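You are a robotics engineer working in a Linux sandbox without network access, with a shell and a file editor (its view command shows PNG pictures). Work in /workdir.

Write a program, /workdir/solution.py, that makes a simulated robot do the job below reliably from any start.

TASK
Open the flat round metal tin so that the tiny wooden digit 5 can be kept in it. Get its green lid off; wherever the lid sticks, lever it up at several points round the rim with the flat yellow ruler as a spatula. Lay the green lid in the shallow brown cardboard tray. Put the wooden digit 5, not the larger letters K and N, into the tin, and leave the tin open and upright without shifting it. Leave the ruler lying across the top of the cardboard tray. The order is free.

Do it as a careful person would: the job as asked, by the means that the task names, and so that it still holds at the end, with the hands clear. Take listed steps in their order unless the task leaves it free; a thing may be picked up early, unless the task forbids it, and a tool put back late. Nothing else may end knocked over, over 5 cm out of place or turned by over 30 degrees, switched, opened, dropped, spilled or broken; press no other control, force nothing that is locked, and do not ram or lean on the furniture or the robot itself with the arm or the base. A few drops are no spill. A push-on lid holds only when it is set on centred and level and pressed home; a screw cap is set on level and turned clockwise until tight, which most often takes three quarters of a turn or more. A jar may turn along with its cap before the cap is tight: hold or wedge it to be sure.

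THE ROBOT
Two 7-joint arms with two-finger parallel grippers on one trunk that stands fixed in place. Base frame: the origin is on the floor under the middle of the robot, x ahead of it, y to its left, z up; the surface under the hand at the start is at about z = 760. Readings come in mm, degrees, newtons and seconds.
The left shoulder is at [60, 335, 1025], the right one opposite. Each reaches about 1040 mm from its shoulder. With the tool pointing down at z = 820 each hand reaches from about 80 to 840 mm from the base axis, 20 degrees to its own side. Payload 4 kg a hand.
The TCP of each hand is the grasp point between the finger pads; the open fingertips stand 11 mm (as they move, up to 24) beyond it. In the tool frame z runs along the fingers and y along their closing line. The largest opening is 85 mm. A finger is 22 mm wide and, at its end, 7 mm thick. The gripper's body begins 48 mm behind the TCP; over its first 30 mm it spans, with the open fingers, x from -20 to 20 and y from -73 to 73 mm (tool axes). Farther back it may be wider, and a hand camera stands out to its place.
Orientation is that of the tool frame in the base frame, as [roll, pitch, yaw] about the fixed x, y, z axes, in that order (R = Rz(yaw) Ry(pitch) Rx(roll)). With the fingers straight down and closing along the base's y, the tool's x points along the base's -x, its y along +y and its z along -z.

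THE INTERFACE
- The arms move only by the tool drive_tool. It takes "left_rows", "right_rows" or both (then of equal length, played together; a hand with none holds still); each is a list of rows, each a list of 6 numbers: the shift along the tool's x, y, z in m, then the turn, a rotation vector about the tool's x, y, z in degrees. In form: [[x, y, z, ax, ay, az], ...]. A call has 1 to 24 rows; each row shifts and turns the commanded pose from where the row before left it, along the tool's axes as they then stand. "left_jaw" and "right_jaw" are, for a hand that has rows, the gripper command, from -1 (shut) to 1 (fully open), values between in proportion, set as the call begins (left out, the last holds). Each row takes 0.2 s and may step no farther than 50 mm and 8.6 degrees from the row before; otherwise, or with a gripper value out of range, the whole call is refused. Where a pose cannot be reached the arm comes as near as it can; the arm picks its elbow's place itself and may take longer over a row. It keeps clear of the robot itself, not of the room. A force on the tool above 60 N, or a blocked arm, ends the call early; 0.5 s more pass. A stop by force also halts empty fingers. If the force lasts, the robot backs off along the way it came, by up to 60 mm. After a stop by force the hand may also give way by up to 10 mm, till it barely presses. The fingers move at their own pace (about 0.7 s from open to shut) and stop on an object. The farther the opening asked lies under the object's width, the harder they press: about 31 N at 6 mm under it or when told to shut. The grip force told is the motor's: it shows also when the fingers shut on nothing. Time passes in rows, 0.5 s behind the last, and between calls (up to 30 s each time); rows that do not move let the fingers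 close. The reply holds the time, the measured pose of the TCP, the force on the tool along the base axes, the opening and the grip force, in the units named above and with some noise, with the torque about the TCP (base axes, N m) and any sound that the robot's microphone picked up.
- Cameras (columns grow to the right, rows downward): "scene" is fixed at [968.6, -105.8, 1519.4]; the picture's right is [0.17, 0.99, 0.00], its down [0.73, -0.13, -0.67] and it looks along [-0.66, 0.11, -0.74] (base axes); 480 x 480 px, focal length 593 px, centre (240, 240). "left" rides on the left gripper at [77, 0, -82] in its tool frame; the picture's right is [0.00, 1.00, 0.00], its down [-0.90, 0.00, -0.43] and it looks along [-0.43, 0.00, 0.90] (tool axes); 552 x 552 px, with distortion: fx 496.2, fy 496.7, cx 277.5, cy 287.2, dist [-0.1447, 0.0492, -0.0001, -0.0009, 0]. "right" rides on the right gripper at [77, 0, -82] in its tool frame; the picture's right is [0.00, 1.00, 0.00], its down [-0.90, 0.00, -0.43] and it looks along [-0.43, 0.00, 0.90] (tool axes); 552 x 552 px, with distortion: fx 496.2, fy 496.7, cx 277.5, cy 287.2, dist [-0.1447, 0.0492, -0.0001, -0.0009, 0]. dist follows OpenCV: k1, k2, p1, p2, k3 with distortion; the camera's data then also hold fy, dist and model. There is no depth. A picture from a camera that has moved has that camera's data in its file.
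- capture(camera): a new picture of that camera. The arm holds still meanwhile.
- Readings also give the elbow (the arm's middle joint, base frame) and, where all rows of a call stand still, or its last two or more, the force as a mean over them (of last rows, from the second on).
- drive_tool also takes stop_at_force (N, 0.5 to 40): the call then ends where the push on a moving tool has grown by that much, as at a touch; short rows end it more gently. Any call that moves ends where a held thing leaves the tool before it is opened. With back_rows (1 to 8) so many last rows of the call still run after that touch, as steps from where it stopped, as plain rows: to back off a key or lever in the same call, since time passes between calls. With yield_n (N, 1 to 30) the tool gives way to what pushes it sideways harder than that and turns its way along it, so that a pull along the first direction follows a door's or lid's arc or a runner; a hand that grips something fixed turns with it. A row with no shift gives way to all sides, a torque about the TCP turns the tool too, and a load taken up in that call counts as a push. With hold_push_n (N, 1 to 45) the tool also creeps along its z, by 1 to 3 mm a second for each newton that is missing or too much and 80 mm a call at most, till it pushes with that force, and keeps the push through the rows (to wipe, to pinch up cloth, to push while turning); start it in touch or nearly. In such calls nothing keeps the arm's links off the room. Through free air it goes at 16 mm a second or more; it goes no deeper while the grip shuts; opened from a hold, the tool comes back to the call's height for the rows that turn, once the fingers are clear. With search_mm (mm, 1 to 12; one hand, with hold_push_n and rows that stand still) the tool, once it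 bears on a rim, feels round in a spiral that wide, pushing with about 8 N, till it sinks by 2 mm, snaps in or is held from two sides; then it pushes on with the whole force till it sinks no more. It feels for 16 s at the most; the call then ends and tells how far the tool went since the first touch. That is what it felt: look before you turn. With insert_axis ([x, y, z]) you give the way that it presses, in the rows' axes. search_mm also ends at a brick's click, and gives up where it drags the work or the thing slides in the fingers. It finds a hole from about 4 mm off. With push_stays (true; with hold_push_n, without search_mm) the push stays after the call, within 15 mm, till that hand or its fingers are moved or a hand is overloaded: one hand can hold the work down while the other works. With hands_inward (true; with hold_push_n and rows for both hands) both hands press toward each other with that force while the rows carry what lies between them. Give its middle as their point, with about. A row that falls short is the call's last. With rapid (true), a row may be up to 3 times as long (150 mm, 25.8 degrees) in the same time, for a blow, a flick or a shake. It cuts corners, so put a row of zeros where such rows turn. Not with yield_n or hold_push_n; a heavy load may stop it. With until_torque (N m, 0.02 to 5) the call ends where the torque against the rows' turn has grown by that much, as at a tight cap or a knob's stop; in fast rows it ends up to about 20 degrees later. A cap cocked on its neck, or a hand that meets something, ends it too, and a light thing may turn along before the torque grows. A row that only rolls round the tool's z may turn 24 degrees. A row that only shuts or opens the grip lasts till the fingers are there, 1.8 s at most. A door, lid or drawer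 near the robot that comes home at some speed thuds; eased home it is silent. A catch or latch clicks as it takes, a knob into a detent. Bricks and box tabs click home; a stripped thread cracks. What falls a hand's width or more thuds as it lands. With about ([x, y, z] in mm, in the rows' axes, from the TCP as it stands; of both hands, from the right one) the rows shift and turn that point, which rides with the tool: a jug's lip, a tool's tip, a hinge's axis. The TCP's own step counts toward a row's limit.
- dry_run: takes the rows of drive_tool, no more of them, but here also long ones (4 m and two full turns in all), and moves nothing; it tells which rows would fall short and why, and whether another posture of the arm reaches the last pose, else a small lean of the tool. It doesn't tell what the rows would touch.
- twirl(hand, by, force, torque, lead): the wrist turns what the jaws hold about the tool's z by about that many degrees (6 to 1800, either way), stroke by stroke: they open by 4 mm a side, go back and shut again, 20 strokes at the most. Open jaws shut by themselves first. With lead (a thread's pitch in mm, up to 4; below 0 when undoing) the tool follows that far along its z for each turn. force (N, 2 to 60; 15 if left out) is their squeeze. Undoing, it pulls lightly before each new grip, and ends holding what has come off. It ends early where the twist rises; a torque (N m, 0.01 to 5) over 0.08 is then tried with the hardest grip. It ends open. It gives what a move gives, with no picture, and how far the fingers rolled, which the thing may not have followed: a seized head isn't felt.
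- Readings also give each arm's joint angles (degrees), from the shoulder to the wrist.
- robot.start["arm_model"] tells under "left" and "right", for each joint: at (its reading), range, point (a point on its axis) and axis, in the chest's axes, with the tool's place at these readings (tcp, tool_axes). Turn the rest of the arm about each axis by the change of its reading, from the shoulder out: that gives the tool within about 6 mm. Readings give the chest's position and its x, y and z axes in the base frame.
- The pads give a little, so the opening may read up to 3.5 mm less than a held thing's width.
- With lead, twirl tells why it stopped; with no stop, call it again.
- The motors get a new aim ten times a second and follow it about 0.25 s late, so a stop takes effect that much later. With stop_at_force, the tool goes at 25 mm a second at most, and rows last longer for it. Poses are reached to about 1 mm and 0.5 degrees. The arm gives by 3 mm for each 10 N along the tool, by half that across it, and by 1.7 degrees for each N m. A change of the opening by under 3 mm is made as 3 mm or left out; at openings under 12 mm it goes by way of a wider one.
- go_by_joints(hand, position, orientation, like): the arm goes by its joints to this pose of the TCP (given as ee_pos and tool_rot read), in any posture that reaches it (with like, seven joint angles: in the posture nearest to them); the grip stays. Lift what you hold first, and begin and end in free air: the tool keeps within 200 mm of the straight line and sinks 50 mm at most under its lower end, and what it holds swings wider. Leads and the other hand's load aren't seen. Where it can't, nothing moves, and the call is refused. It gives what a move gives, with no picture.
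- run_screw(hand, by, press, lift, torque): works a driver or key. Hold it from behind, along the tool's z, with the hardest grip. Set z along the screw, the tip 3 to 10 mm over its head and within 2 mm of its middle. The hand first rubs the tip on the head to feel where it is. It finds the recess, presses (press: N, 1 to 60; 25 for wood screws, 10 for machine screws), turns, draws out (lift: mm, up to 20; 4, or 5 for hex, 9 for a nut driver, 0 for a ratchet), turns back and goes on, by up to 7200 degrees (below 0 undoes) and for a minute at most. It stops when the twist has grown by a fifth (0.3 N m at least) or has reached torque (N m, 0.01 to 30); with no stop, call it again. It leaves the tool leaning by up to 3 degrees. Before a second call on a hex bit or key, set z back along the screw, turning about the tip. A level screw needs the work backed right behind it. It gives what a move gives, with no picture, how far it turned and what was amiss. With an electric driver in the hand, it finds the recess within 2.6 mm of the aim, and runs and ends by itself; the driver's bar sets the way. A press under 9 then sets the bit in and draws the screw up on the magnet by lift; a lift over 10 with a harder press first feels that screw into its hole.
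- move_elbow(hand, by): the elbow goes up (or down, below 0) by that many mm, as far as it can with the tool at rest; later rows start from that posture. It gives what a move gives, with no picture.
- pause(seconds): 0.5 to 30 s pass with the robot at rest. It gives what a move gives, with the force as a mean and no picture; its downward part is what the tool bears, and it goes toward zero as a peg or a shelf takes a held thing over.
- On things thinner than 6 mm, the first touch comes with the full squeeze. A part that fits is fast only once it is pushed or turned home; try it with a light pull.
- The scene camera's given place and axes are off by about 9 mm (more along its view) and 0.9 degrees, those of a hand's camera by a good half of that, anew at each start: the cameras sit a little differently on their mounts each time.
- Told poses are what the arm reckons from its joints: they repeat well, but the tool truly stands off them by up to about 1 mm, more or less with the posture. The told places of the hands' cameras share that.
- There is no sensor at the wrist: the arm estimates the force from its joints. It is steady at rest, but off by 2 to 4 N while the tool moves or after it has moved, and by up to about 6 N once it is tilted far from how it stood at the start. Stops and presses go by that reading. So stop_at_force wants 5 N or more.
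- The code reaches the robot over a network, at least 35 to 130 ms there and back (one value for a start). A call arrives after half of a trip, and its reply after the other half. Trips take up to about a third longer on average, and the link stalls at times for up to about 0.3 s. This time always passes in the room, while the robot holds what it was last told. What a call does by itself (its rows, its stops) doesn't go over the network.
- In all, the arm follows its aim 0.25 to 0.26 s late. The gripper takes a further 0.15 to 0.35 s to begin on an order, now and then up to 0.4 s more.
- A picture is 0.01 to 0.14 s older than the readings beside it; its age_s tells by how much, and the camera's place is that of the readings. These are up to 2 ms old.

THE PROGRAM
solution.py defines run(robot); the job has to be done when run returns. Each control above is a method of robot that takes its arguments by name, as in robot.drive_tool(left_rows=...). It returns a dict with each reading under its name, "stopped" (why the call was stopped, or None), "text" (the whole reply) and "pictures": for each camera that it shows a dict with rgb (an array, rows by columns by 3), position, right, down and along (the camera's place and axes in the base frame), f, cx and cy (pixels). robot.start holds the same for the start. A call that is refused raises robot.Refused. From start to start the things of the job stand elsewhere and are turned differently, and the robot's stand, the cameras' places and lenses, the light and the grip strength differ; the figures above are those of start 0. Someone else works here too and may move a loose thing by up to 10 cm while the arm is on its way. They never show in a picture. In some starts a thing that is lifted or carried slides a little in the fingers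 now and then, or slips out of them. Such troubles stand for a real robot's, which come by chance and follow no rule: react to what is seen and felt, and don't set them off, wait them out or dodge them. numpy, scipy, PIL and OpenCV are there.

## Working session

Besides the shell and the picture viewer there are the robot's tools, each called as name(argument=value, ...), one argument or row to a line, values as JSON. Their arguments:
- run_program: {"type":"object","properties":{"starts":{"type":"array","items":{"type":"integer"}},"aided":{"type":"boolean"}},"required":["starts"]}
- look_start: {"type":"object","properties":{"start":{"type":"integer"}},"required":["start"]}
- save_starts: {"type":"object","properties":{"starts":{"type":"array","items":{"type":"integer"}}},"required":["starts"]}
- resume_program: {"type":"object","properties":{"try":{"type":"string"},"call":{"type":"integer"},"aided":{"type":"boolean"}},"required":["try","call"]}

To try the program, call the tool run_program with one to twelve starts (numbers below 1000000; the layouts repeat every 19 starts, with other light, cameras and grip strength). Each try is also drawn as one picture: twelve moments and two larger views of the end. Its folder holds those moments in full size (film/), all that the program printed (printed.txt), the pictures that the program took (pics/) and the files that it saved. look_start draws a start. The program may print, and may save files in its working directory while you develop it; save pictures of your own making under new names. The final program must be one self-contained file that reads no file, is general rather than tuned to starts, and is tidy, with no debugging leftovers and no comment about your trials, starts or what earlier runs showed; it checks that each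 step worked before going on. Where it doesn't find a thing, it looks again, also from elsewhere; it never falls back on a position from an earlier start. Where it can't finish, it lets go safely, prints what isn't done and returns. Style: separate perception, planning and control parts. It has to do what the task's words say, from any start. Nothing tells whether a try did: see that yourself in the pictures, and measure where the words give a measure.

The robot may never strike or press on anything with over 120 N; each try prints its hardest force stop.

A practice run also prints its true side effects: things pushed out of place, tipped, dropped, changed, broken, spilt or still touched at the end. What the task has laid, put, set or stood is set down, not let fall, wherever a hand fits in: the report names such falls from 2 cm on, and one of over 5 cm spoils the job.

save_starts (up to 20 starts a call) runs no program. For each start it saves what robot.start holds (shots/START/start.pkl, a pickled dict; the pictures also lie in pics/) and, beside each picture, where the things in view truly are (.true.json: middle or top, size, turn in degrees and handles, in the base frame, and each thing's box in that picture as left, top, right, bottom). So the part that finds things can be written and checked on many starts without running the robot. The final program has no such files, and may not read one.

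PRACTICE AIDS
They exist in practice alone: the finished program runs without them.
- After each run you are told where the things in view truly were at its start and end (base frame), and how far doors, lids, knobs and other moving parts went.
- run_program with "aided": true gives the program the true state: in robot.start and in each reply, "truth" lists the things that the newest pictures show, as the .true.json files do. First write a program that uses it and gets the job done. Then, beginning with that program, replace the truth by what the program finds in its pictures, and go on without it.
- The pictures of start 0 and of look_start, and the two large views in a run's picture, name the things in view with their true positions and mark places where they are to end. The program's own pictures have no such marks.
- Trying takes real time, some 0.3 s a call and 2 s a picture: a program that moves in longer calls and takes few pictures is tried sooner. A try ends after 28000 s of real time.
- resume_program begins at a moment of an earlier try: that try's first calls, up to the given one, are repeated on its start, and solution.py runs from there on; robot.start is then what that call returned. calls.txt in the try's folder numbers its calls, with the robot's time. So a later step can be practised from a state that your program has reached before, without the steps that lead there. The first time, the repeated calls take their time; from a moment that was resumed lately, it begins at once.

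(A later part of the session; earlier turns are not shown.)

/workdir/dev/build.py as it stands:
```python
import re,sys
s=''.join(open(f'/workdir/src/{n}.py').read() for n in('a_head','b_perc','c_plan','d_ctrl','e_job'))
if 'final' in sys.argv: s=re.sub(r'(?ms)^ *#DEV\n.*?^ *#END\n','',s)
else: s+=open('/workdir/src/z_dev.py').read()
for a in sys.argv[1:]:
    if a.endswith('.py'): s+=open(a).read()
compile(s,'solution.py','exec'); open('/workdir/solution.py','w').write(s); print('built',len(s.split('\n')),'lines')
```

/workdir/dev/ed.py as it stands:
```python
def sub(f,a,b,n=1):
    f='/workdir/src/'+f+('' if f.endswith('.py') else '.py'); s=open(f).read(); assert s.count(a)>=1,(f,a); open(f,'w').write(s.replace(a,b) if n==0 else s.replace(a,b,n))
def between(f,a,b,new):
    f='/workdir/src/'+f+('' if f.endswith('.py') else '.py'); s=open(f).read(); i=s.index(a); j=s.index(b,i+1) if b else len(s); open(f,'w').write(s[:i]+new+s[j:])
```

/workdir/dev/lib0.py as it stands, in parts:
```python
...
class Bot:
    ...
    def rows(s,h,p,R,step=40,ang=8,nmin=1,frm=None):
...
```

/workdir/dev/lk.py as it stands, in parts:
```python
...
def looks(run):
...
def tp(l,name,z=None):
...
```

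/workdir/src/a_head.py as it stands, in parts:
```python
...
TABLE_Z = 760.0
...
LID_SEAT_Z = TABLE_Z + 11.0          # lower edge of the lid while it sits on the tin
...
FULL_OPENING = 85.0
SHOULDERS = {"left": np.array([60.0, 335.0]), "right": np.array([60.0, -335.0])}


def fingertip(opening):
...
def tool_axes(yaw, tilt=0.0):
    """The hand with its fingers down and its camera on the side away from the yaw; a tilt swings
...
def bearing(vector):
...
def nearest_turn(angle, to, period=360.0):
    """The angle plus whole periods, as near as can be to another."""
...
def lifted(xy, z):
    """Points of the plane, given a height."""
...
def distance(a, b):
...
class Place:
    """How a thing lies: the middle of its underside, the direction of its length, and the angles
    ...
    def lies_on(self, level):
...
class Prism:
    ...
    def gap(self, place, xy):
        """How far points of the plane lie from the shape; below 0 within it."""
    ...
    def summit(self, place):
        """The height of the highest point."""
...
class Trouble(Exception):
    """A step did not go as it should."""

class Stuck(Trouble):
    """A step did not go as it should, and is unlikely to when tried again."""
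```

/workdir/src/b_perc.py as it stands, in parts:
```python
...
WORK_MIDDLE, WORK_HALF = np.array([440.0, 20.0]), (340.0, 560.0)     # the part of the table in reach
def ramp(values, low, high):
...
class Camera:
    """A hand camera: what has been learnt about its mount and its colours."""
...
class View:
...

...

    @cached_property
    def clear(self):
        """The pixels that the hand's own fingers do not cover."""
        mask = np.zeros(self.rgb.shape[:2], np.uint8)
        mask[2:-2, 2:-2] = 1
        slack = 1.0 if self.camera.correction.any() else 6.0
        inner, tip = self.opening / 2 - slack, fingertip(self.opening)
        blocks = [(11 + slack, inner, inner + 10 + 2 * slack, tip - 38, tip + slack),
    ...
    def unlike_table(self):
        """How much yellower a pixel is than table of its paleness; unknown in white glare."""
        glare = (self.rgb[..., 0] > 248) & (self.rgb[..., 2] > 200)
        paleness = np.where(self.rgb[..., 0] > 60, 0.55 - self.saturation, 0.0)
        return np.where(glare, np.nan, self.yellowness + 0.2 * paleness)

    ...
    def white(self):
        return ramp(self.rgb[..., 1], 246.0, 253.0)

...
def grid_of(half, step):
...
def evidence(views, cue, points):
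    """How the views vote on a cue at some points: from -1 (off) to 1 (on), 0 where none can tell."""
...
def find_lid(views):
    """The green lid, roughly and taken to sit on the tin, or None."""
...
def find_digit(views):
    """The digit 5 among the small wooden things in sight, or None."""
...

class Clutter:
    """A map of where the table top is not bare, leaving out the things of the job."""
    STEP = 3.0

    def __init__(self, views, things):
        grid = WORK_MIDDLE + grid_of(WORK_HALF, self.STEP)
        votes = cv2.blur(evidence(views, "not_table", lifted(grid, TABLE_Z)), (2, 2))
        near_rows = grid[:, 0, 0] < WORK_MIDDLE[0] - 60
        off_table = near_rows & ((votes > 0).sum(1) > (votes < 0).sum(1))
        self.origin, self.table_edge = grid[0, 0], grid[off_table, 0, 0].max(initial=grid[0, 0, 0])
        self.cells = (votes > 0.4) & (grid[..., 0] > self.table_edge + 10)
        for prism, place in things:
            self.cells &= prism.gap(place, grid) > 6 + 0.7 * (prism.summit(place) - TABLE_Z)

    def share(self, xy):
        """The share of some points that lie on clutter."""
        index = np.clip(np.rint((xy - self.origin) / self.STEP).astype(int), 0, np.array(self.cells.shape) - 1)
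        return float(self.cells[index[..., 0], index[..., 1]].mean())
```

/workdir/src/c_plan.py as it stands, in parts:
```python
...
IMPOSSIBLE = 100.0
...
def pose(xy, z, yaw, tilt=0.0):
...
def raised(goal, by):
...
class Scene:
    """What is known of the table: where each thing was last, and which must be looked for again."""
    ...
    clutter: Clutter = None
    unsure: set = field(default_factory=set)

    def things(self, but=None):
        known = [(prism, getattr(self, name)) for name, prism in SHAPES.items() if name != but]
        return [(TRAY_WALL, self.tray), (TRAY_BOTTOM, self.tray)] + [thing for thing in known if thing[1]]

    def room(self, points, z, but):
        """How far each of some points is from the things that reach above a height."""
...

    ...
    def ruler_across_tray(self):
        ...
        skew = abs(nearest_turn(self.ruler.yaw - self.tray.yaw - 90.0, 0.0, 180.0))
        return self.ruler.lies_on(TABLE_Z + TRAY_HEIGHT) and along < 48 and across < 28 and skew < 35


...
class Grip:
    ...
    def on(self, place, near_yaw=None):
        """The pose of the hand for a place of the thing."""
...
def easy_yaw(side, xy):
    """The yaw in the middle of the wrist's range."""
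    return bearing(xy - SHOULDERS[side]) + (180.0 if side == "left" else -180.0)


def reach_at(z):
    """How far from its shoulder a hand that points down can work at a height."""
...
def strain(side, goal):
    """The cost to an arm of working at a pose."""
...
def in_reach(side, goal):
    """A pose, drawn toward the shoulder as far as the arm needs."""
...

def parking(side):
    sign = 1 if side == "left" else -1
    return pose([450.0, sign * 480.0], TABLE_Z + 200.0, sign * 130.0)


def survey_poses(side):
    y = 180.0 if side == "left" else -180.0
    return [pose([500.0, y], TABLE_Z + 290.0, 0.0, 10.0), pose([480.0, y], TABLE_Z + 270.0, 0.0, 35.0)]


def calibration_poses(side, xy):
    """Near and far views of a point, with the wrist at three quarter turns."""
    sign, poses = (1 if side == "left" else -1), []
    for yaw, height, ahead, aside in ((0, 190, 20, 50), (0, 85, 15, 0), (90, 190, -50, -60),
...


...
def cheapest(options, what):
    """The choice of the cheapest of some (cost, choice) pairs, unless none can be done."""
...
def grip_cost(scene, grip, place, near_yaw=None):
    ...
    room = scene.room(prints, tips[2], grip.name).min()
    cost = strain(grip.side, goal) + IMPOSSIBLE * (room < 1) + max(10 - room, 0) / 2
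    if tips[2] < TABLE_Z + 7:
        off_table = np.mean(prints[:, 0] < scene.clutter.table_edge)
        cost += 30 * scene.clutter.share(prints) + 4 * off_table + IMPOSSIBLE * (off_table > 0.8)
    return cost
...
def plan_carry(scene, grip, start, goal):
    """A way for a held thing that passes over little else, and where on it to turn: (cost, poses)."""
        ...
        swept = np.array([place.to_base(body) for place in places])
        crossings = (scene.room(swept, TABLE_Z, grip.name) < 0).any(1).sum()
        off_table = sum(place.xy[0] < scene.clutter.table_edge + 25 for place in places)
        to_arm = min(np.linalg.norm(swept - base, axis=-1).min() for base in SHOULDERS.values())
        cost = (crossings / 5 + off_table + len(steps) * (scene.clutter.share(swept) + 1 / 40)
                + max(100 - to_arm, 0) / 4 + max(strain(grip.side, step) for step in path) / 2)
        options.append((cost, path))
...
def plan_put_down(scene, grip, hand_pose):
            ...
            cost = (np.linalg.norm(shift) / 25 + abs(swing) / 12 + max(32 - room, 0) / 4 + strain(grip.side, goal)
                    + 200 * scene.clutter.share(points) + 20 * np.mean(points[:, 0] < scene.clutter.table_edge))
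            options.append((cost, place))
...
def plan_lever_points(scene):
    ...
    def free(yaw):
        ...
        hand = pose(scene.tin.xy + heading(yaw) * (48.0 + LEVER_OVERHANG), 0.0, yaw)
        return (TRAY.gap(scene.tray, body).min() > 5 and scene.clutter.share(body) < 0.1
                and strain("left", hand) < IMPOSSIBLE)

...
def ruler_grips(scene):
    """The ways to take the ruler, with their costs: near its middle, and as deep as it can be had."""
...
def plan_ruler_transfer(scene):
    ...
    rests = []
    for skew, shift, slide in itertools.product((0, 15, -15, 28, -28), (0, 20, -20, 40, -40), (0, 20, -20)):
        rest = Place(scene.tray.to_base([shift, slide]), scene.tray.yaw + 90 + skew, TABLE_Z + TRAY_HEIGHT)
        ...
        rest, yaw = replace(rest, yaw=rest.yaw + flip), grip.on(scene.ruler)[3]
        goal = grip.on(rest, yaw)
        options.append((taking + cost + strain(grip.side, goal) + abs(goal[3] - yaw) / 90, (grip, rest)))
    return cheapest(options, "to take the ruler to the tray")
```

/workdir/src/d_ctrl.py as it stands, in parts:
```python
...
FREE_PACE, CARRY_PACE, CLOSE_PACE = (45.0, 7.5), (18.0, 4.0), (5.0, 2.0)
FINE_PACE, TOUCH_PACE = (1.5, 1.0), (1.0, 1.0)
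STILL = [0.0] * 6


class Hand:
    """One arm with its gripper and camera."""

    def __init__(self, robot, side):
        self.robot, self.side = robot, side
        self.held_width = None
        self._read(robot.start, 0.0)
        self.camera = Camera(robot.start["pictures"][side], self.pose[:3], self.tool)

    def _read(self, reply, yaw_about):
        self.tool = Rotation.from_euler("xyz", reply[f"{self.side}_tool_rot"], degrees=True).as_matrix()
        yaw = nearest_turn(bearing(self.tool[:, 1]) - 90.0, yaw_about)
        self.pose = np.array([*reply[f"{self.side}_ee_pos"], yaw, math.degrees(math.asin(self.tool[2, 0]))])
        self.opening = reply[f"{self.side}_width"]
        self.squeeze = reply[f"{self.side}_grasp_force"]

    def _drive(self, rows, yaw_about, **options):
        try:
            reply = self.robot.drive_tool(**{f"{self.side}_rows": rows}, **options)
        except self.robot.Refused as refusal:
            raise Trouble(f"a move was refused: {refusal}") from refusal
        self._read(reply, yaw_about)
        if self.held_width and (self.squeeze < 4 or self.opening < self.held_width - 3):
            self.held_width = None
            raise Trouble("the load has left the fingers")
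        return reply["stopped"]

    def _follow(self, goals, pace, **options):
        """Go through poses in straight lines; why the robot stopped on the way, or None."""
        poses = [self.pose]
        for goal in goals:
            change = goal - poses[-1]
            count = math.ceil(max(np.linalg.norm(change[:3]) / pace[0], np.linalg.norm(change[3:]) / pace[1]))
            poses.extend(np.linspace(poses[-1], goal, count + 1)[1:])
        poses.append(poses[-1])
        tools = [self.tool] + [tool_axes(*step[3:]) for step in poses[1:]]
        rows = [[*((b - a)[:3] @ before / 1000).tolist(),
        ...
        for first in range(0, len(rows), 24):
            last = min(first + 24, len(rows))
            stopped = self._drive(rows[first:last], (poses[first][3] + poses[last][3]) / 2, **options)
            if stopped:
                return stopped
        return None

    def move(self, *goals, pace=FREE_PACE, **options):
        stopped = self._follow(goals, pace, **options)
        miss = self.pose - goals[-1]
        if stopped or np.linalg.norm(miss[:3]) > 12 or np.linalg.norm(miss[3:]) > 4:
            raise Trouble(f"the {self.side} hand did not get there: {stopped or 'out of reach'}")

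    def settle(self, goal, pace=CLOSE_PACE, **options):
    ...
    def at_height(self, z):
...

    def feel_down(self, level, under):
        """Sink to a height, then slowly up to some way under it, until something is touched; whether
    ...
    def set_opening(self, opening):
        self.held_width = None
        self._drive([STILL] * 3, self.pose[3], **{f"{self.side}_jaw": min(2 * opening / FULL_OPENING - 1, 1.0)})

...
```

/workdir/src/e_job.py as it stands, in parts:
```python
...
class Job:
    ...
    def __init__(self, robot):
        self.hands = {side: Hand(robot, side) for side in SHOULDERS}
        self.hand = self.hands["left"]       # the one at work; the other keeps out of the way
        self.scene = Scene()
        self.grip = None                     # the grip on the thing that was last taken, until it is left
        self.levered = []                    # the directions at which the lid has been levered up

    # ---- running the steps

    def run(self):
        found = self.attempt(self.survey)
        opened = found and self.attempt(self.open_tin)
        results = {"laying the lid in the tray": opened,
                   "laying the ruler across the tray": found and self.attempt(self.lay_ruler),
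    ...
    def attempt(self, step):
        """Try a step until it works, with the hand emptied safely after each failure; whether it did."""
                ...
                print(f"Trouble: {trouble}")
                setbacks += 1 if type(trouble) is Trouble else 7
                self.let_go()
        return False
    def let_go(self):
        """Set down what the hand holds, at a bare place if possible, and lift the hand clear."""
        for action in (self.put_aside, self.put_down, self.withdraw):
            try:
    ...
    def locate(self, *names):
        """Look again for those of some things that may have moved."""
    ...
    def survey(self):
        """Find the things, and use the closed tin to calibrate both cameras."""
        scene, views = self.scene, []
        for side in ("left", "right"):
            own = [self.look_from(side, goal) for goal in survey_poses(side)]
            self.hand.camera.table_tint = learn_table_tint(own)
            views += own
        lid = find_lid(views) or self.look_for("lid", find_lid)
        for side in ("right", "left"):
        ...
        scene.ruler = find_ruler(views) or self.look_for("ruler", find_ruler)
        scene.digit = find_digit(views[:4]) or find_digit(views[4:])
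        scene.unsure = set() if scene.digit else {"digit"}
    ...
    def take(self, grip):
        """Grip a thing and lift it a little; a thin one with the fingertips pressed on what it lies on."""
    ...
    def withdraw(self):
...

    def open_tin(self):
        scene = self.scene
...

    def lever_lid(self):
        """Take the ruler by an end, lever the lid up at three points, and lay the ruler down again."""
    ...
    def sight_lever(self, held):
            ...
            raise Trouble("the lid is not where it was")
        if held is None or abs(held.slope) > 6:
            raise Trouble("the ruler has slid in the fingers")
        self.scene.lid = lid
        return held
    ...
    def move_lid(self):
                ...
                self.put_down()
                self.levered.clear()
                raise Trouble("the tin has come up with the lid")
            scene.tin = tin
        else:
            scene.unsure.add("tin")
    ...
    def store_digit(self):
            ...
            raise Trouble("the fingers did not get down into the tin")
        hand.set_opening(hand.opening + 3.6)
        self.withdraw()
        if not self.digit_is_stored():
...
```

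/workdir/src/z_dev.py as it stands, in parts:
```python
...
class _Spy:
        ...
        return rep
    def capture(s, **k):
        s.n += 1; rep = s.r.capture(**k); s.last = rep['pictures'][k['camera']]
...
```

```bash
cd /workdir && cp -r src src_v2 && cat > dev/e1.py <<'E'
exec(open('/workdir/dev/ed.py').read())
# ---- head
sub('a_head','''SHOULDERS = {"left": np.array([60.0, 335.0]), "right": np.array([60.0, -335.0])}
''','''SHOULDERS = {"left": np.array([60.0, 335.0]), "right": np.array([60.0, -335.0])}
SIGNS = {"left": 1.0, "right": -1.0}
''')
sub('a_head','''class Stuck(Trouble):''','''class Slip(Trouble):
    """The held thing has moved in the fingers or left them."""


class Stuck(Trouble):''')
# ---- perception
sub('b_perc','''        glare = (self.rgb[..., 0] > 248) & (self.rgb[..., 2] > 200)
''','''        glare = (self.rgb[..., 0] > 0.97 * self.brightest) & (self.rgb[..., 2] > 0.8 * self.brightest)
''')
sub('b_perc','''    @cached_property
    def yellowness(self):''','''    @cached_property
    def brightest(self):
        """The level at which the picture is burnt out, which goes with its exposure."""
        return max(float(np.percentile(self.rgb[::2, ::2, 1], 99.9)), 210.0)

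    @cached_property
    def yellowness(self):''')
sub('b_perc','return ramp(self.rgb[..., 1], 246.0, 253.0)','return ramp(self.rgb[..., 1] - self.brightest, -9.0, -2.0) * ramp(-self.saturation, -0.35, -0.25)')
between('b_perc','class Clutter:',None,'''class Clutter:
    """A map of where the table top was not seen to be bare, leaving out the things of the job."""
    STEP = 3.0

    def __init__(self, views, things):
        grid = WORK_MIDDLE + grid_of(WORK_HALF, self.STEP)
        votes = cv2.blur(evidence(views, "not_table", lifted(grid, TABLE_Z)), (2, 2))
        near_rows = grid[:, 0, 0] < WORK_MIDDLE[0] - 60
        off_table = near_rows & ((votes > 0).sum(1) > (votes < 0).sum(1))
        self.origin, self.table_edge = grid[0, 0], grid[off_table, 0, 0].max(initial=grid[0, 0, 0])
        cells = (votes > -0.05) & (grid[..., 0] > self.table_edge + 10)
        for prism, place in things:
            cells &= prism.gap(place, grid) > 6 + 0.7 * (prism.summit(place) - TABLE_Z)
        self.cells = cv2.morphologyEx(cells.astype(np.uint8), cv2.MORPH_OPEN, np.ones((3, 3))) > 0

    def covers(self, xy):
        """Which of some points lie on clutter."""
        index = np.clip(np.rint((xy - self.origin) / self.STEP).astype(int), 0, np.array(self.cells.shape) - 1)
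        return self.cells[index[..., 0], index[..., 1]]
''')
# ---- planning
sub('c_plan','scene.clutter.share(prints)','scene.clutter.covers(prints).mean()')
sub('c_plan','scene.clutter.share(points)','scene.clutter.covers(points).mean()')
sub('c_plan','scene.clutter.share(body) < 0.1','not scene.clutter.covers(body).any()')
sub('c_plan','''        crossings = (scene.room(swept, TABLE_Z, grip.name) < 0).any(1).sum()
''','''        over_things = (scene.room(swept, TABLE_Z, grip.name) < 0).any(1).sum()
        over_clutter = scene.clutter.covers(swept).any(1).sum()
''')
sub('c_plan','''        cost = (crossings / 5 + off_table + len(steps) * (scene.clutter.share(swept) + 1 / 40)
''','''        cost = (over_things / 5 + over_clutter * (2.0 if grip.name == "ruler" else 0.2) + off_table + len(steps) / 40
''')
sub('c_plan','''    unsure: set = field(default_factory=set)
''','''    unsure: set = field(default_factory=set)
    mishaps: list = field(default_factory=list)      # the poses of the hand at which a step has failed

    def mishaps_at(self, goal):
        return sum(distance(goal, other) < 20 and abs(nearest_turn(goal[3] - other[3], 0.0)) < 12
                   for other in self.mishaps)
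''')
sub('c_plan','along < 48 and across < 28 and skew < 35','along < 48 and across < 28 and skew < 20')
sub('c_plan','(0, 15, -15, 28, -28), (0, 20','(0, 15, -15), (0, 20')
sub('c_plan','''    cost = strain(grip.side, goal) + IMPOSSIBLE * (room < 1) + max(10 - room, 0) / 2
''','''    cost = strain(grip.side, goal) + IMPOSSIBLE * (room < 1) + max(10 - room, 0) / 2 + 1.5 * scene.mishaps_at(goal)
''')
sub('c_plan','''                and strain("left", hand) < IMPOSSIBLE)''','''                and strain("left", hand) < IMPOSSIBLE and scene.mishaps_at(hand) < 2)''')
sub('c_plan','''(180.0 if side == "left" else -180.0)


def reach_at''','''180.0 * SIGNS[side]


def reach_at''')
between('c_plan','def parking','def calibration_poses','''def parking(side):
    return pose([450.0, SIGNS[side] * 480.0], TABLE_Z + 220.0, SIGNS[side] * 130.0)


def survey_poses(side):
    """Views of one half of the table: its outer part, its middle and its near edge."""
    sign = SIGNS[side]
    return [pose([600.0, sign * 380.0], TABLE_Z + 290.0, sign * 180.0, 12.0),
            pose([500.0, sign * 180.0], TABLE_Z + 290.0, 0.0, 10.0),
            pose([460.0, sign * 180.0], TABLE_Z + 270.0, 0.0, 30.0)]


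''')
sub('c_plan','''sign, poses = (1 if side == "left" else -1), []''','''sign, poses = SIGNS[side], []''')
between('c_plan','''        goal = grip.on(rest, yaw)
        options.append((taking + cost''',None,'''        goal = grip.on(rest, yaw)
        options.append((taking + cost + strain(grip.side, goal) + abs(goal[3] - yaw) / 90, grip, rest, goal))
    finalists = {}
    for cost, grip, rest, goal in sorted(options, key=lambda option: option[0]):
        manner = grip.side, round((goal[3] - grip.on(scene.ruler)[3]) / 180)
        if manner not in finalists:
            carrying, _ = plan_carry(scene, grip, grip.on(scene.ruler), goal)
            finalists[manner] = cost + min(carrying, IMPOSSIBLE) / 2, (grip, rest)
    return cheapest(finalists.values(), "to take the ruler to the tray")
''')
# ---- control
between('d_ctrl','STILL = ','    def _follow','''STILL = [0.0] * 6
PARKED_JOINTS = [-15.0, 20.0, 0.0, 97.0, 0.0, 63.0, 75.0]


class Hand:
    """One arm with its gripper and camera."""

    def __init__(self, robot, side):
        self.robot, self.side = robot, side
        self.held_width = None
        self.astray = False          # the arm has fallen short of a pose
        self._read(robot.start)
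        self.camera = Camera(robot.start["pictures"][side], self.pose[:3], self.tool)

    def _read(self, reply):
        tcp = np.array(reply[f"{self.side}_ee_pos"], float)
        self.tool = Rotation.from_euler("xyz", reply[f"{self.side}_tool_rot"], degrees=True).as_matrix()
        wound_to = easy_yaw(self.side, tcp[:2]) - SIGNS[self.side] * reply[f"{self.side}_joint angles"][-1]
        yaw = nearest_turn(bearing(self.tool[:, 1]) - 90.0, wound_to)
        self.pose = np.array([*tcp, yaw, math.degrees(math.asin(np.clip(self.tool[2, 0], -1, 1)))])
        self.opening = reply[f"{self.side}_width"]
        self.squeeze = reply[f"{self.side}_grasp_force"]

    def _order(self, control, **arguments):
        """Use one of the robot's controls; why the robot stopped early, or None."""
        try:
            reply = control(**arguments)
        except self.robot.Refused as refusal:
            raise Trouble(f"a move was refused: {refusal}") from refusal
        self._read(reply)
        if self.held_width and (self.squeeze < 4 or self.opening < self.held_width - 3):
            self.held_width = None
            raise Slip("the load has left the fingers")
        return reply["stopped"]

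    def _drive(self, rows, **options):
        return self._order(self.robot.drive_tool, **{f"{self.side}_rows": rows}, **options)

''')
sub('d_ctrl','''            last = min(first + 24, len(rows))
            stopped = self._drive(rows[first:last], (poses[first][3] + poses[last][3]) / 2, **options)
''','''            stopped = self._drive(rows[first:first + 24], **options)
''')
sub('d_ctrl','''        if stopped or np.linalg.norm(miss[:3]) > 12 or np.linalg.norm(miss[3:]) > 4:
            raise Trouble(f"the {self.side} hand did not get there: {stopped or 'out of reach'}")
''','''        if stopped:
            raise Trouble(f"the {self.side} hand was stopped: {stopped}")
        if np.linalg.norm(miss[:3]) > 12 or np.linalg.norm(miss[3:]) > 4:
            self.astray = True
            raise Trouble(f"the {self.side} hand could not reach a pose")
''')
sub('d_ctrl','''    def feel_down(''','''    def straighten(self):
        """Park the empty hand with the arm in its usual posture, wherever its joints have got to."""
        goal = parking(self.side)
        self._follow([in_reach(self.side, self.at_height(max(self.pose[2], goal[2])))], FREE_PACE)
        if self.pose[2] < goal[2] - 50:
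            raise Trouble(f"the {self.side} hand could not be lifted")
        orientation = Rotation.from_matrix(tool_axes(*goal[3:])).as_euler("xyz", degrees=True)
        self._order(self.robot.go_by_joints, hand=self.side, position=goal[:3].tolist(),
                    orientation=orientation.tolist(), like=PARKED_JOINTS)
        self.astray = False

    def feel_down(''')
sub('d_ctrl','self._drive([STILL] * 3, self.pose[3], **{','self._drive([STILL] * 3, **{')
# ---- job
sub('e_job','''        opened = found and self.attempt(self.open_tin)
''','''        if found:
            self.attempt(self.loosen_lid)
        opened = found and self.attempt(self.open_tin)
''')
sub('e_job','''                setbacks += 1 if type(trouble) is Trouble else 7
''','''                setbacks += 1 if type(trouble) in (Trouble, Slip) else 7
                if not isinstance(trouble, Slip):
                    self.scene.mishaps.append(self.hand.pose)
''')
between('e_job','        for action in (self.put_aside','    def park','''        hand = self.hand
        for action, needed in ((self.put_aside, lambda: hand.held_width), (self.put_down, lambda: hand.held_width),
                               (self.withdraw, lambda: True), (hand.straighten, lambda: hand.astray)):
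            try:
                if needed():
                    action()
            except Trouble as trouble:
                print(f"Trouble in letting go: {trouble}")

''')
sub('e_job','''        scene, views = self.scene, []
        for side in ("left", "right"):
''','''        scene, views = self.scene, []
        for hand in self.hands.values():
            hand.straighten()
        for side in ("left", "right"):
''')
sub('e_job','''        lid = find_lid(views) or''','''        wide = list(views)
        lid = find_lid(views) or''')
sub('e_job','find_digit(views[:4]) or find_digit(views[4:])','find_digit(wide) or find_digit(views[len(wide):])')
between('e_job','    def open_tin(self):','    def lever_lid','''    def free_ruler(self):
        """See to it that the ruler lies flat on the table, leaning on nothing."""
        self.locate("tray", "ruler")
        if not self.scene.ruler.lies_on(TABLE_Z):
            self.take(cheapest(ruler_grips(self.scene), "to take the ruler"))
            self.put_aside()
            self.withdraw()
            self.locate("ruler")

    def loosen_lid(self):
        scene = self.scene
        self.free_ruler()
        self.locate("lid")
        if scene.lid.lies_on(LID_SEAT_Z) and len(self.levered) < 3:
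            scene.tin = Place(scene.lid.xy)
            self.lever_lid()

    def open_tin(self):
        if self.lid_sticks:
            self.loosen_lid()
        self.free_ruler()
        self.locate("lid")
        if not self.scene.lid_in_tray:
            self.move_lid()

''')
sub('e_job','''levered up

''','''levered up
        self.lid_sticks = False

''')
sub('e_job','''                self.levered.clear()
''','''                self.levered, self.lid_sticks = [], True
''')
sub('e_job','''            scene.tin = tin
        else:''','''            scene.tin, self.lid_sticks = tin, False
        else:''')
sub('e_job','''        if held is None or abs(held.slope) > 6:
            raise Trouble("the ruler has slid in the fingers")
''','''        if held is None:
            raise Trouble("the ruler is not as it should be in the fingers")
        if abs(held.slope) > 6:
            raise Slip("the ruler has slid in the fingers")
''')
sub('e_job','''        hand.set_opening(hand.opening + 3.6)
''','''        hand.move(raised(hand.pose, 1.5), pace=FINE_PACE)      # so that the fingers do not drag the tin
        hand.set_opening(hand.opening + 3.6)
''')
sub('z_dev','''    def capture(s, **k):''','''    def go_by_joints(s, **k):
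        s.n += 1; rep = s.r.go_by_joints(**k); h = k['hand']; s.t = rep['t']
        _say(f"{s.n:3d} t={rep['t']:.0f} joints {h[0]} p={rep[h + '_ee_pos']} rot={rep[h + '_tool_rot']} j={[round(j) for j in rep[h + '_joint angles']]}", rep['stopped'] or ''); return rep
    def capture(s, **k):''')
E
python3 dev/e1.py && python3 dev/build.py && python3 dev/replay.py 013 014 015
```

```text
built 1541 lines
track_ruler 180 fail 1 med [0.3 0.  0.  0. ] max [1.3 0.  0.  0. ]
track_lid 129 fail 0 med [0.49 0.   0.   0.  ] max [2. 0. 0. 0.]
find_loose_ruler 84 fail 0 med [0.56 0.41 0.08 1.96] max [1.5 1.4 0.5 5.4]
find_open_tin 67 fail 0 med [0.68 0.   0.   0.  ] max [1.4 0.  0.  0. ]
find_loose_lid 25 fail 0 med [0.61 1.08 2.95 0.79] max [1.5 2.8 5.3 1.8]
track_digit 50 fail 1 med [0.58 0.   0.   0.  ] max [1.4 0.  0.  0. ]
[('014_start30', 23, 'track_ruler', 'N'), ('014_start33', 37, 'track_digit', 'N')]
```

run_program(
  starts=[39,43,46,47],
  aided=true,
)

```text
start 39: the program ran to its end; ended at 310 s after 179 calls; force stops 0; side effects: none; picture: runs/016_start39/film.png
truly, at the start (base frame, mm): tin lid middle [520.0, 0.0, 775.0], turned 90.0 degrees; carton lid top [414.0, -225.0, 764.0], turned 92.0 degrees; wooden digit five middle [589.0, -144.0, 761.0], turned 156.0 degrees; needle tin middle [520.0, 0.0, 768.0], turned 90.0 degrees; ruler middle [392.0, 218.0, 761.0], turned 133.0 degrees; box lid middle [414.0, -225.0, 772.0], turned 92.0 degrees; slotted base middle [620.0, 90.0, 763.0], turned 94.0 degrees; wooden letter n middle [630.0, -295.0, 761.0], turned 65.0 degrees; wooden letter k middle [650.0, -330.0, 761.0], turned 110.0 degrees; plain panel middle [648.0, -197.0, 761.0], turned 85.0 degrees; engraved panel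 middle [658.0, -73.0, 761.0], turned 96.0 degrees; napkin holder middle [665.0, 325.0, 797.0], turned 93.0 degrees; napkin holder middle [742.0, 323.0, 797.0], turned 89.0 degrees; varnish bottle middle [857.0, 220.0, 820.0], turned 152.0 degrees; sanding block middle [850.0, -320.0, 775.0], turned 170.0 degrees; bottle cap middle [850.0, 309.0, 768.0], turned 90.0 degrees
truly, at the end (base frame, mm): tin lid middle [413.0, -200.0, 769.0], turned 93.0 degrees; carton lid top [414.0, -225.0, 764.0], turned 92.0 degrees; wooden digit five middle [519.0, -1.0, 765.0], turned 157.0 degrees; needle tin middle [520.0, 0.0, 768.0], turned 90.0 degrees; ruler middle [415.0, -226.0, 786.0], turned -178.0 degrees; box lid middle [414.0, -225.0, 772.0], turned 92.0 degrees; wooden letter k middle [650.0, -330.0, 761.0], turned 110.0 degrees; wooden letter n middle [630.0, -295.0, 761.0], turned 65.0 degrees; plain panel middle [648.0, -197.0, 761.0], turned 85.0 degrees
Trouble: the ruler is not where it was
The job is done.
t 310 calls 179 pics 46

start 43: the program ran to its end; ended at 369 s after 220 calls; force stops 0; side effects: none; picture: runs/016_start43/film.png
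truly, at the start (base frame, mm): tin lid middle [520.0, 50.0, 775.0], turned 90.0 degrees; carton lid top [439.0, -220.0, 764.0], turned -26.0 degrees; wooden digit five middle [582.0, -63.0, 761.0], turned -51.0 degrees; needle tin middle [520.0, 50.0, 768.0], turned 90.0 degrees; ruler middle [333.0, 75.0, 761.0], turned 82.0 degrees; box lid middle [439.0, -220.0, 772.0], turned -26.0 degrees; wooden letter n middle [630.0, -245.0, 761.0], turned 65.0 degrees; wooden letter k middle [650.0, -280.0, 761.0], turned 110.0 degrees; plain panel middle [648.0, -147.0, 761.0], turned 85.0 degrees; slotted base middle [620.0, 140.0, 763.0], turned 94.0 degrees; engraved panel middle [658.0, -23.0, 761.0], turned 96.0 degrees; napkin holder middle [665.0, 375.0, 797.0], turned 93.0 degrees
truly, at the end (base frame, mm): tin lid middle [415.0, -210.0, 769.0], turned 95.0 degrees; carton lid top [439.0, -220.0, 764.0], turned -26.0 degrees; wooden digit five middle [515.0, 53.0, 765.0], turned -60.0 degrees; needle tin middle [520.0, 49.0, 768.0], turned 90.0 degrees; ruler middle [438.0, -221.0, 786.0], turned 64.0 degrees; box lid middle [439.0, -220.0, 772.0], turned -26.0 degrees; wooden letter k middle [650.0, -280.0, 761.0], turned 110.0 degrees; wooden letter n middle [630.0, -245.0, 761.0], turned 65.0 degrees; plain panel middle [648.0, -147.0, 761.0], turned 85.0 degrees
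Trouble: the ruler is not where it was
Trouble: the load has left the fingers
Trouble: the load has left the fingers
Trouble: the load has left the fingers
Trouble: the load has left the fingers
The job is done.
t 369 calls 220 pics 55

start 46: the program ran to its end; ended at 299 s after 171 calls; force stops 0; side effects: none; picture: runs/016_start46/film.png
truly, at the start (base frame, mm): tin lid middle [470.0, 0.0, 775.0], turned 90.0 degrees; carton lid top [444.0, -254.0, 764.0], turned 78.0 degrees; wooden digit five middle [299.0, 166.0, 761.0], turned -159.0 degrees; needle tin middle [470.0, 0.0, 768.0], turned 90.0 degrees; ruler middle [378.0, 60.0, 761.0], turned 100.0 degrees; box lid middle [444.0, -254.0, 772.0], turned 78.0 degrees; slotted base middle [570.0, 90.0, 763.0], turned 94.0 degrees; napkin holder middle [615.0, 325.0, 797.0], turned 93.0 degrees; napkin holder middle [692.0, 323.0, 797.0], turned 89.0 degrees; wooden letter n middle [580.0, -295.0, 761.0], turned 65.0 degrees; wooden letter k middle [600.0, -330.0, 761.0], turned 110.0 degrees; engraved panel middle [608.0, -73.0, 761.0], turned 96.0 degrees; plain panel middle [598.0, -197.0, 761.0], turned 85.0 degrees; varnish bottle middle [807.0, 220.0, 820.0], turned 152.0 degrees; napkin holder middle [628.0, 450.0, 797.0], turned 86.0 degrees; bottle cap middle [800.0, 309.0, 768.0], turned 90.0 degrees
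truly, at the end (base frame, mm): tin lid middle [449.0, -229.0, 769.0], turned 86.0 degrees; carton lid top [444.0, -254.0, 764.0], turned 78.0 degrees; wooden digit five middle [471.0, -2.0, 765.0], turned -156.0 degrees; needle tin middle [470.0, -1.0, 768.0], turned 90.0 degrees; ruler middle [445.0, -254.0, 786.0], turned 168.0 degrees; box lid middle [444.0, -254.0, 772.0], turned 78.0 degrees; napkin holder middle [628.0, 450.0, 797.0], turned 86.0 degrees; napkin holder middle [615.0, 575.0, 797.0], turned 88.0 degrees; napkin holder middle [615.0, 325.0, 797.0], turned 93.0 degrees; mixing cup middle [550.0, 700.0, 781.0], turned 90.0 degrees; napkin holder middle [715.0, 557.0, 798.0], turned 86.0 degrees; napkin holder middle [692.0, 323.0, 797.0], turned 89.0 degrees; napkin holder middle [735.0, 430.0, 798.0], turned 84.0 degrees; glue cap middle [620.0, 756.0, 771.0], turned -144.0 degrees; glue tube middle [656.0, 776.0, 766.0], turned -144.0 degrees; paper sheet middle [809.0, 473.0, 760.0], its own corners [[918.0, 267.0, 760.0], [904.0, 679.0, 760.0], [669.0, 671.0, 760.0], [720.0, 277.0, 760.0]], 100% lying open
The job is done.
t 299 calls 171 pics 42

start 47: the program ran to its end; ended at 386 s after 236 calls; force stops 0; side effects: none; picture: runs/016_start47/film.png
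truly, at the start (base frame, mm): tin lid middle [470.0, 0.0, 775.0], turned 90.0 degrees; carton lid top [374.0, -195.0, 764.0], turned -44.0 degrees; wooden digit five middle [534.0, -165.0, 761.0], turned -111.0 degrees; needle tin middle [470.0, 0.0, 768.0], turned 90.0 degrees; ruler middle [289.0, 107.0, 761.0], turned -99.0 degrees; box lid middle [374.0, -195.0, 772.0], turned -44.0 degrees; slotted base middle [570.0, 90.0, 763.0], turned 94.0 degrees; wooden letter n middle [580.0, -295.0, 761.0], turned 65.0 degrees; wooden letter k middle [600.0, -330.0, 761.0], turned 110.0 degrees; plain panel middle [598.0, -197.0, 761.0], turned 85.0 degrees; engraved panel middle [608.0, -73.0, 761.0], turned 96.0 degrees; napkin holder middle [615.0, 325.0, 797.0], turned 93.0 degrees; napkin holder middle [692.0, 323.0, 797.0], turned 89.0 degrees
truly, at the end (base frame, mm): tin lid middle [356.0, -177.0, 769.0], turned 87.0 degrees; carton lid top [374.0, -195.0, 764.0], turned -44.0 degrees; wooden digit five middle [470.0, -1.0, 765.0], turned -110.0 degrees; needle tin middle [470.0, -1.0, 768.0], turned 90.0 degrees; ruler middle [376.0, -195.0, 786.0], turned -133.0 degrees; box lid middle [374.0, -195.0, 772.0], turned -44.0 degrees; napkin holder middle [628.0, 450.0, 797.0], turned 86.0 degrees; napkin holder middle [615.0, 575.0, 797.0], turned 88.0 degrees; napkin holder middle [615.0, 325.0, 797.0], turned 93.0 degrees; wooden letter k middle [600.0, -330.0, 761.0], turned 110.0 degrees; wooden letter n middle [580.0, -295.0, 761.0], turned 65.0 degrees; mixing cup middle [550.0, 700.0, 781.0], turned 90.0 degrees; napkin holder middle [715.0, 557.0, 798.0], turned 86.0 degrees; napkin holder middle [692.0, 323.0, 797.0], turned 89.0 degrees; napkin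 holder middle [735.0, 430.0, 798.0], turned 84.0 degrees; plain panel middle [598.0, -197.0, 761.0], turned 85.0 degrees
Trouble: the load has left the fingers
Trouble: the load has left the fingers
Trouble: the load has left the fingers
Trouble: the load has left the fingers
The job is done.
t 386 calls 236 pics 56
```

```bash
cd /workdir; grep -E 'joints|plan_' runs/016_start39/log.txt | cut -c1-200; cat > dev/t1.py <<'E'
exec(open('/workdir/dev/lk.py').read())
ims=[]; top=[]
for run in ('016_start47','016_start43','016_start39','016_start46'):
    L=looks(run); vs=[l['view'] for l in L[:18]]; l=L[17]
    sc=Scene(tin=tp(l,'needle tin'),lid=tp(l,'tin lid'),tray=tp(l,'box lid'),ruler=tp(l,'ruler'),digit=tp(l,'wooden digit five'))
    C=Clutter(vs,sc.things()); G=WORK_MIDDLE+grid_of(WORK_HALF,3.0)
    im=np.zeros(G.shape[:2]+(3,),np.uint8); im[...,0]=C.cells*255; im[...,1]=(sc.room(G,TABLE_Z,None)<0)*255; im[...,2]=(G[...,0]<C.table_edge)*255
    im=im[::-1,::-1]; im=np.pad(im,((73,73),(0,0),(0,0)))
    ims.append(cv2.resize(im,(480,480),interpolation=cv2.INTER_NEAREST)); print(C.table_edge)
    if not top: top=[L[i]['rgb'] for i in (0,2,3,5)]
grid(top+ims,4,400)
E
python3 dev/t1.py
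```

```text
  2 t=5 joints l p=[449.7, 480.0, 980.0] rot=[-179.9, 0.1, -50.1] j=[-20, 18, 2, 97, 0, 65, 72] 
  4 t=18 joints r p=[449.7, -479.8, 979.8] rot=[-179.9, -0.1, 49.9] j=[-19, 18, 4, 97, -1, 65, 72] 
    plan_lever_points (85.0,142.5,200.0)   
    plan_lever_grip (G(l,[-111.    0.],turn 0,w 34.0,d 0.0),(85.0,142.5,200.0)) [1.2s]  
    plan_lever_points (85.0,142.5,200.0)   
    plan_lever_grip (G(l,[-111.    0.],turn 0,w 34.0,d 0.0),(85.0,142.5,200.0)) [1.3s]  
    plan_put_down P(435.0,58.1,yaw 200.0,z 760.0)   
    plan_lid_transfer (G(r,[0. 0.],turn 180,w 66.0,d -1.0),P(413.2,-200.2,yaw -358.4,z 764.0))   
    plan_ruler_transfer (G(r,[0. 0.],turn 0,w 34.0,d 0.0),P(413.4,-225.4,yaw 181.5,z 785.0))   
    plan_digit_grip G(r,[0. 0.],turn 90,w 14.0,d 0.0)   
221.0
275.0
272.0
224.0
```

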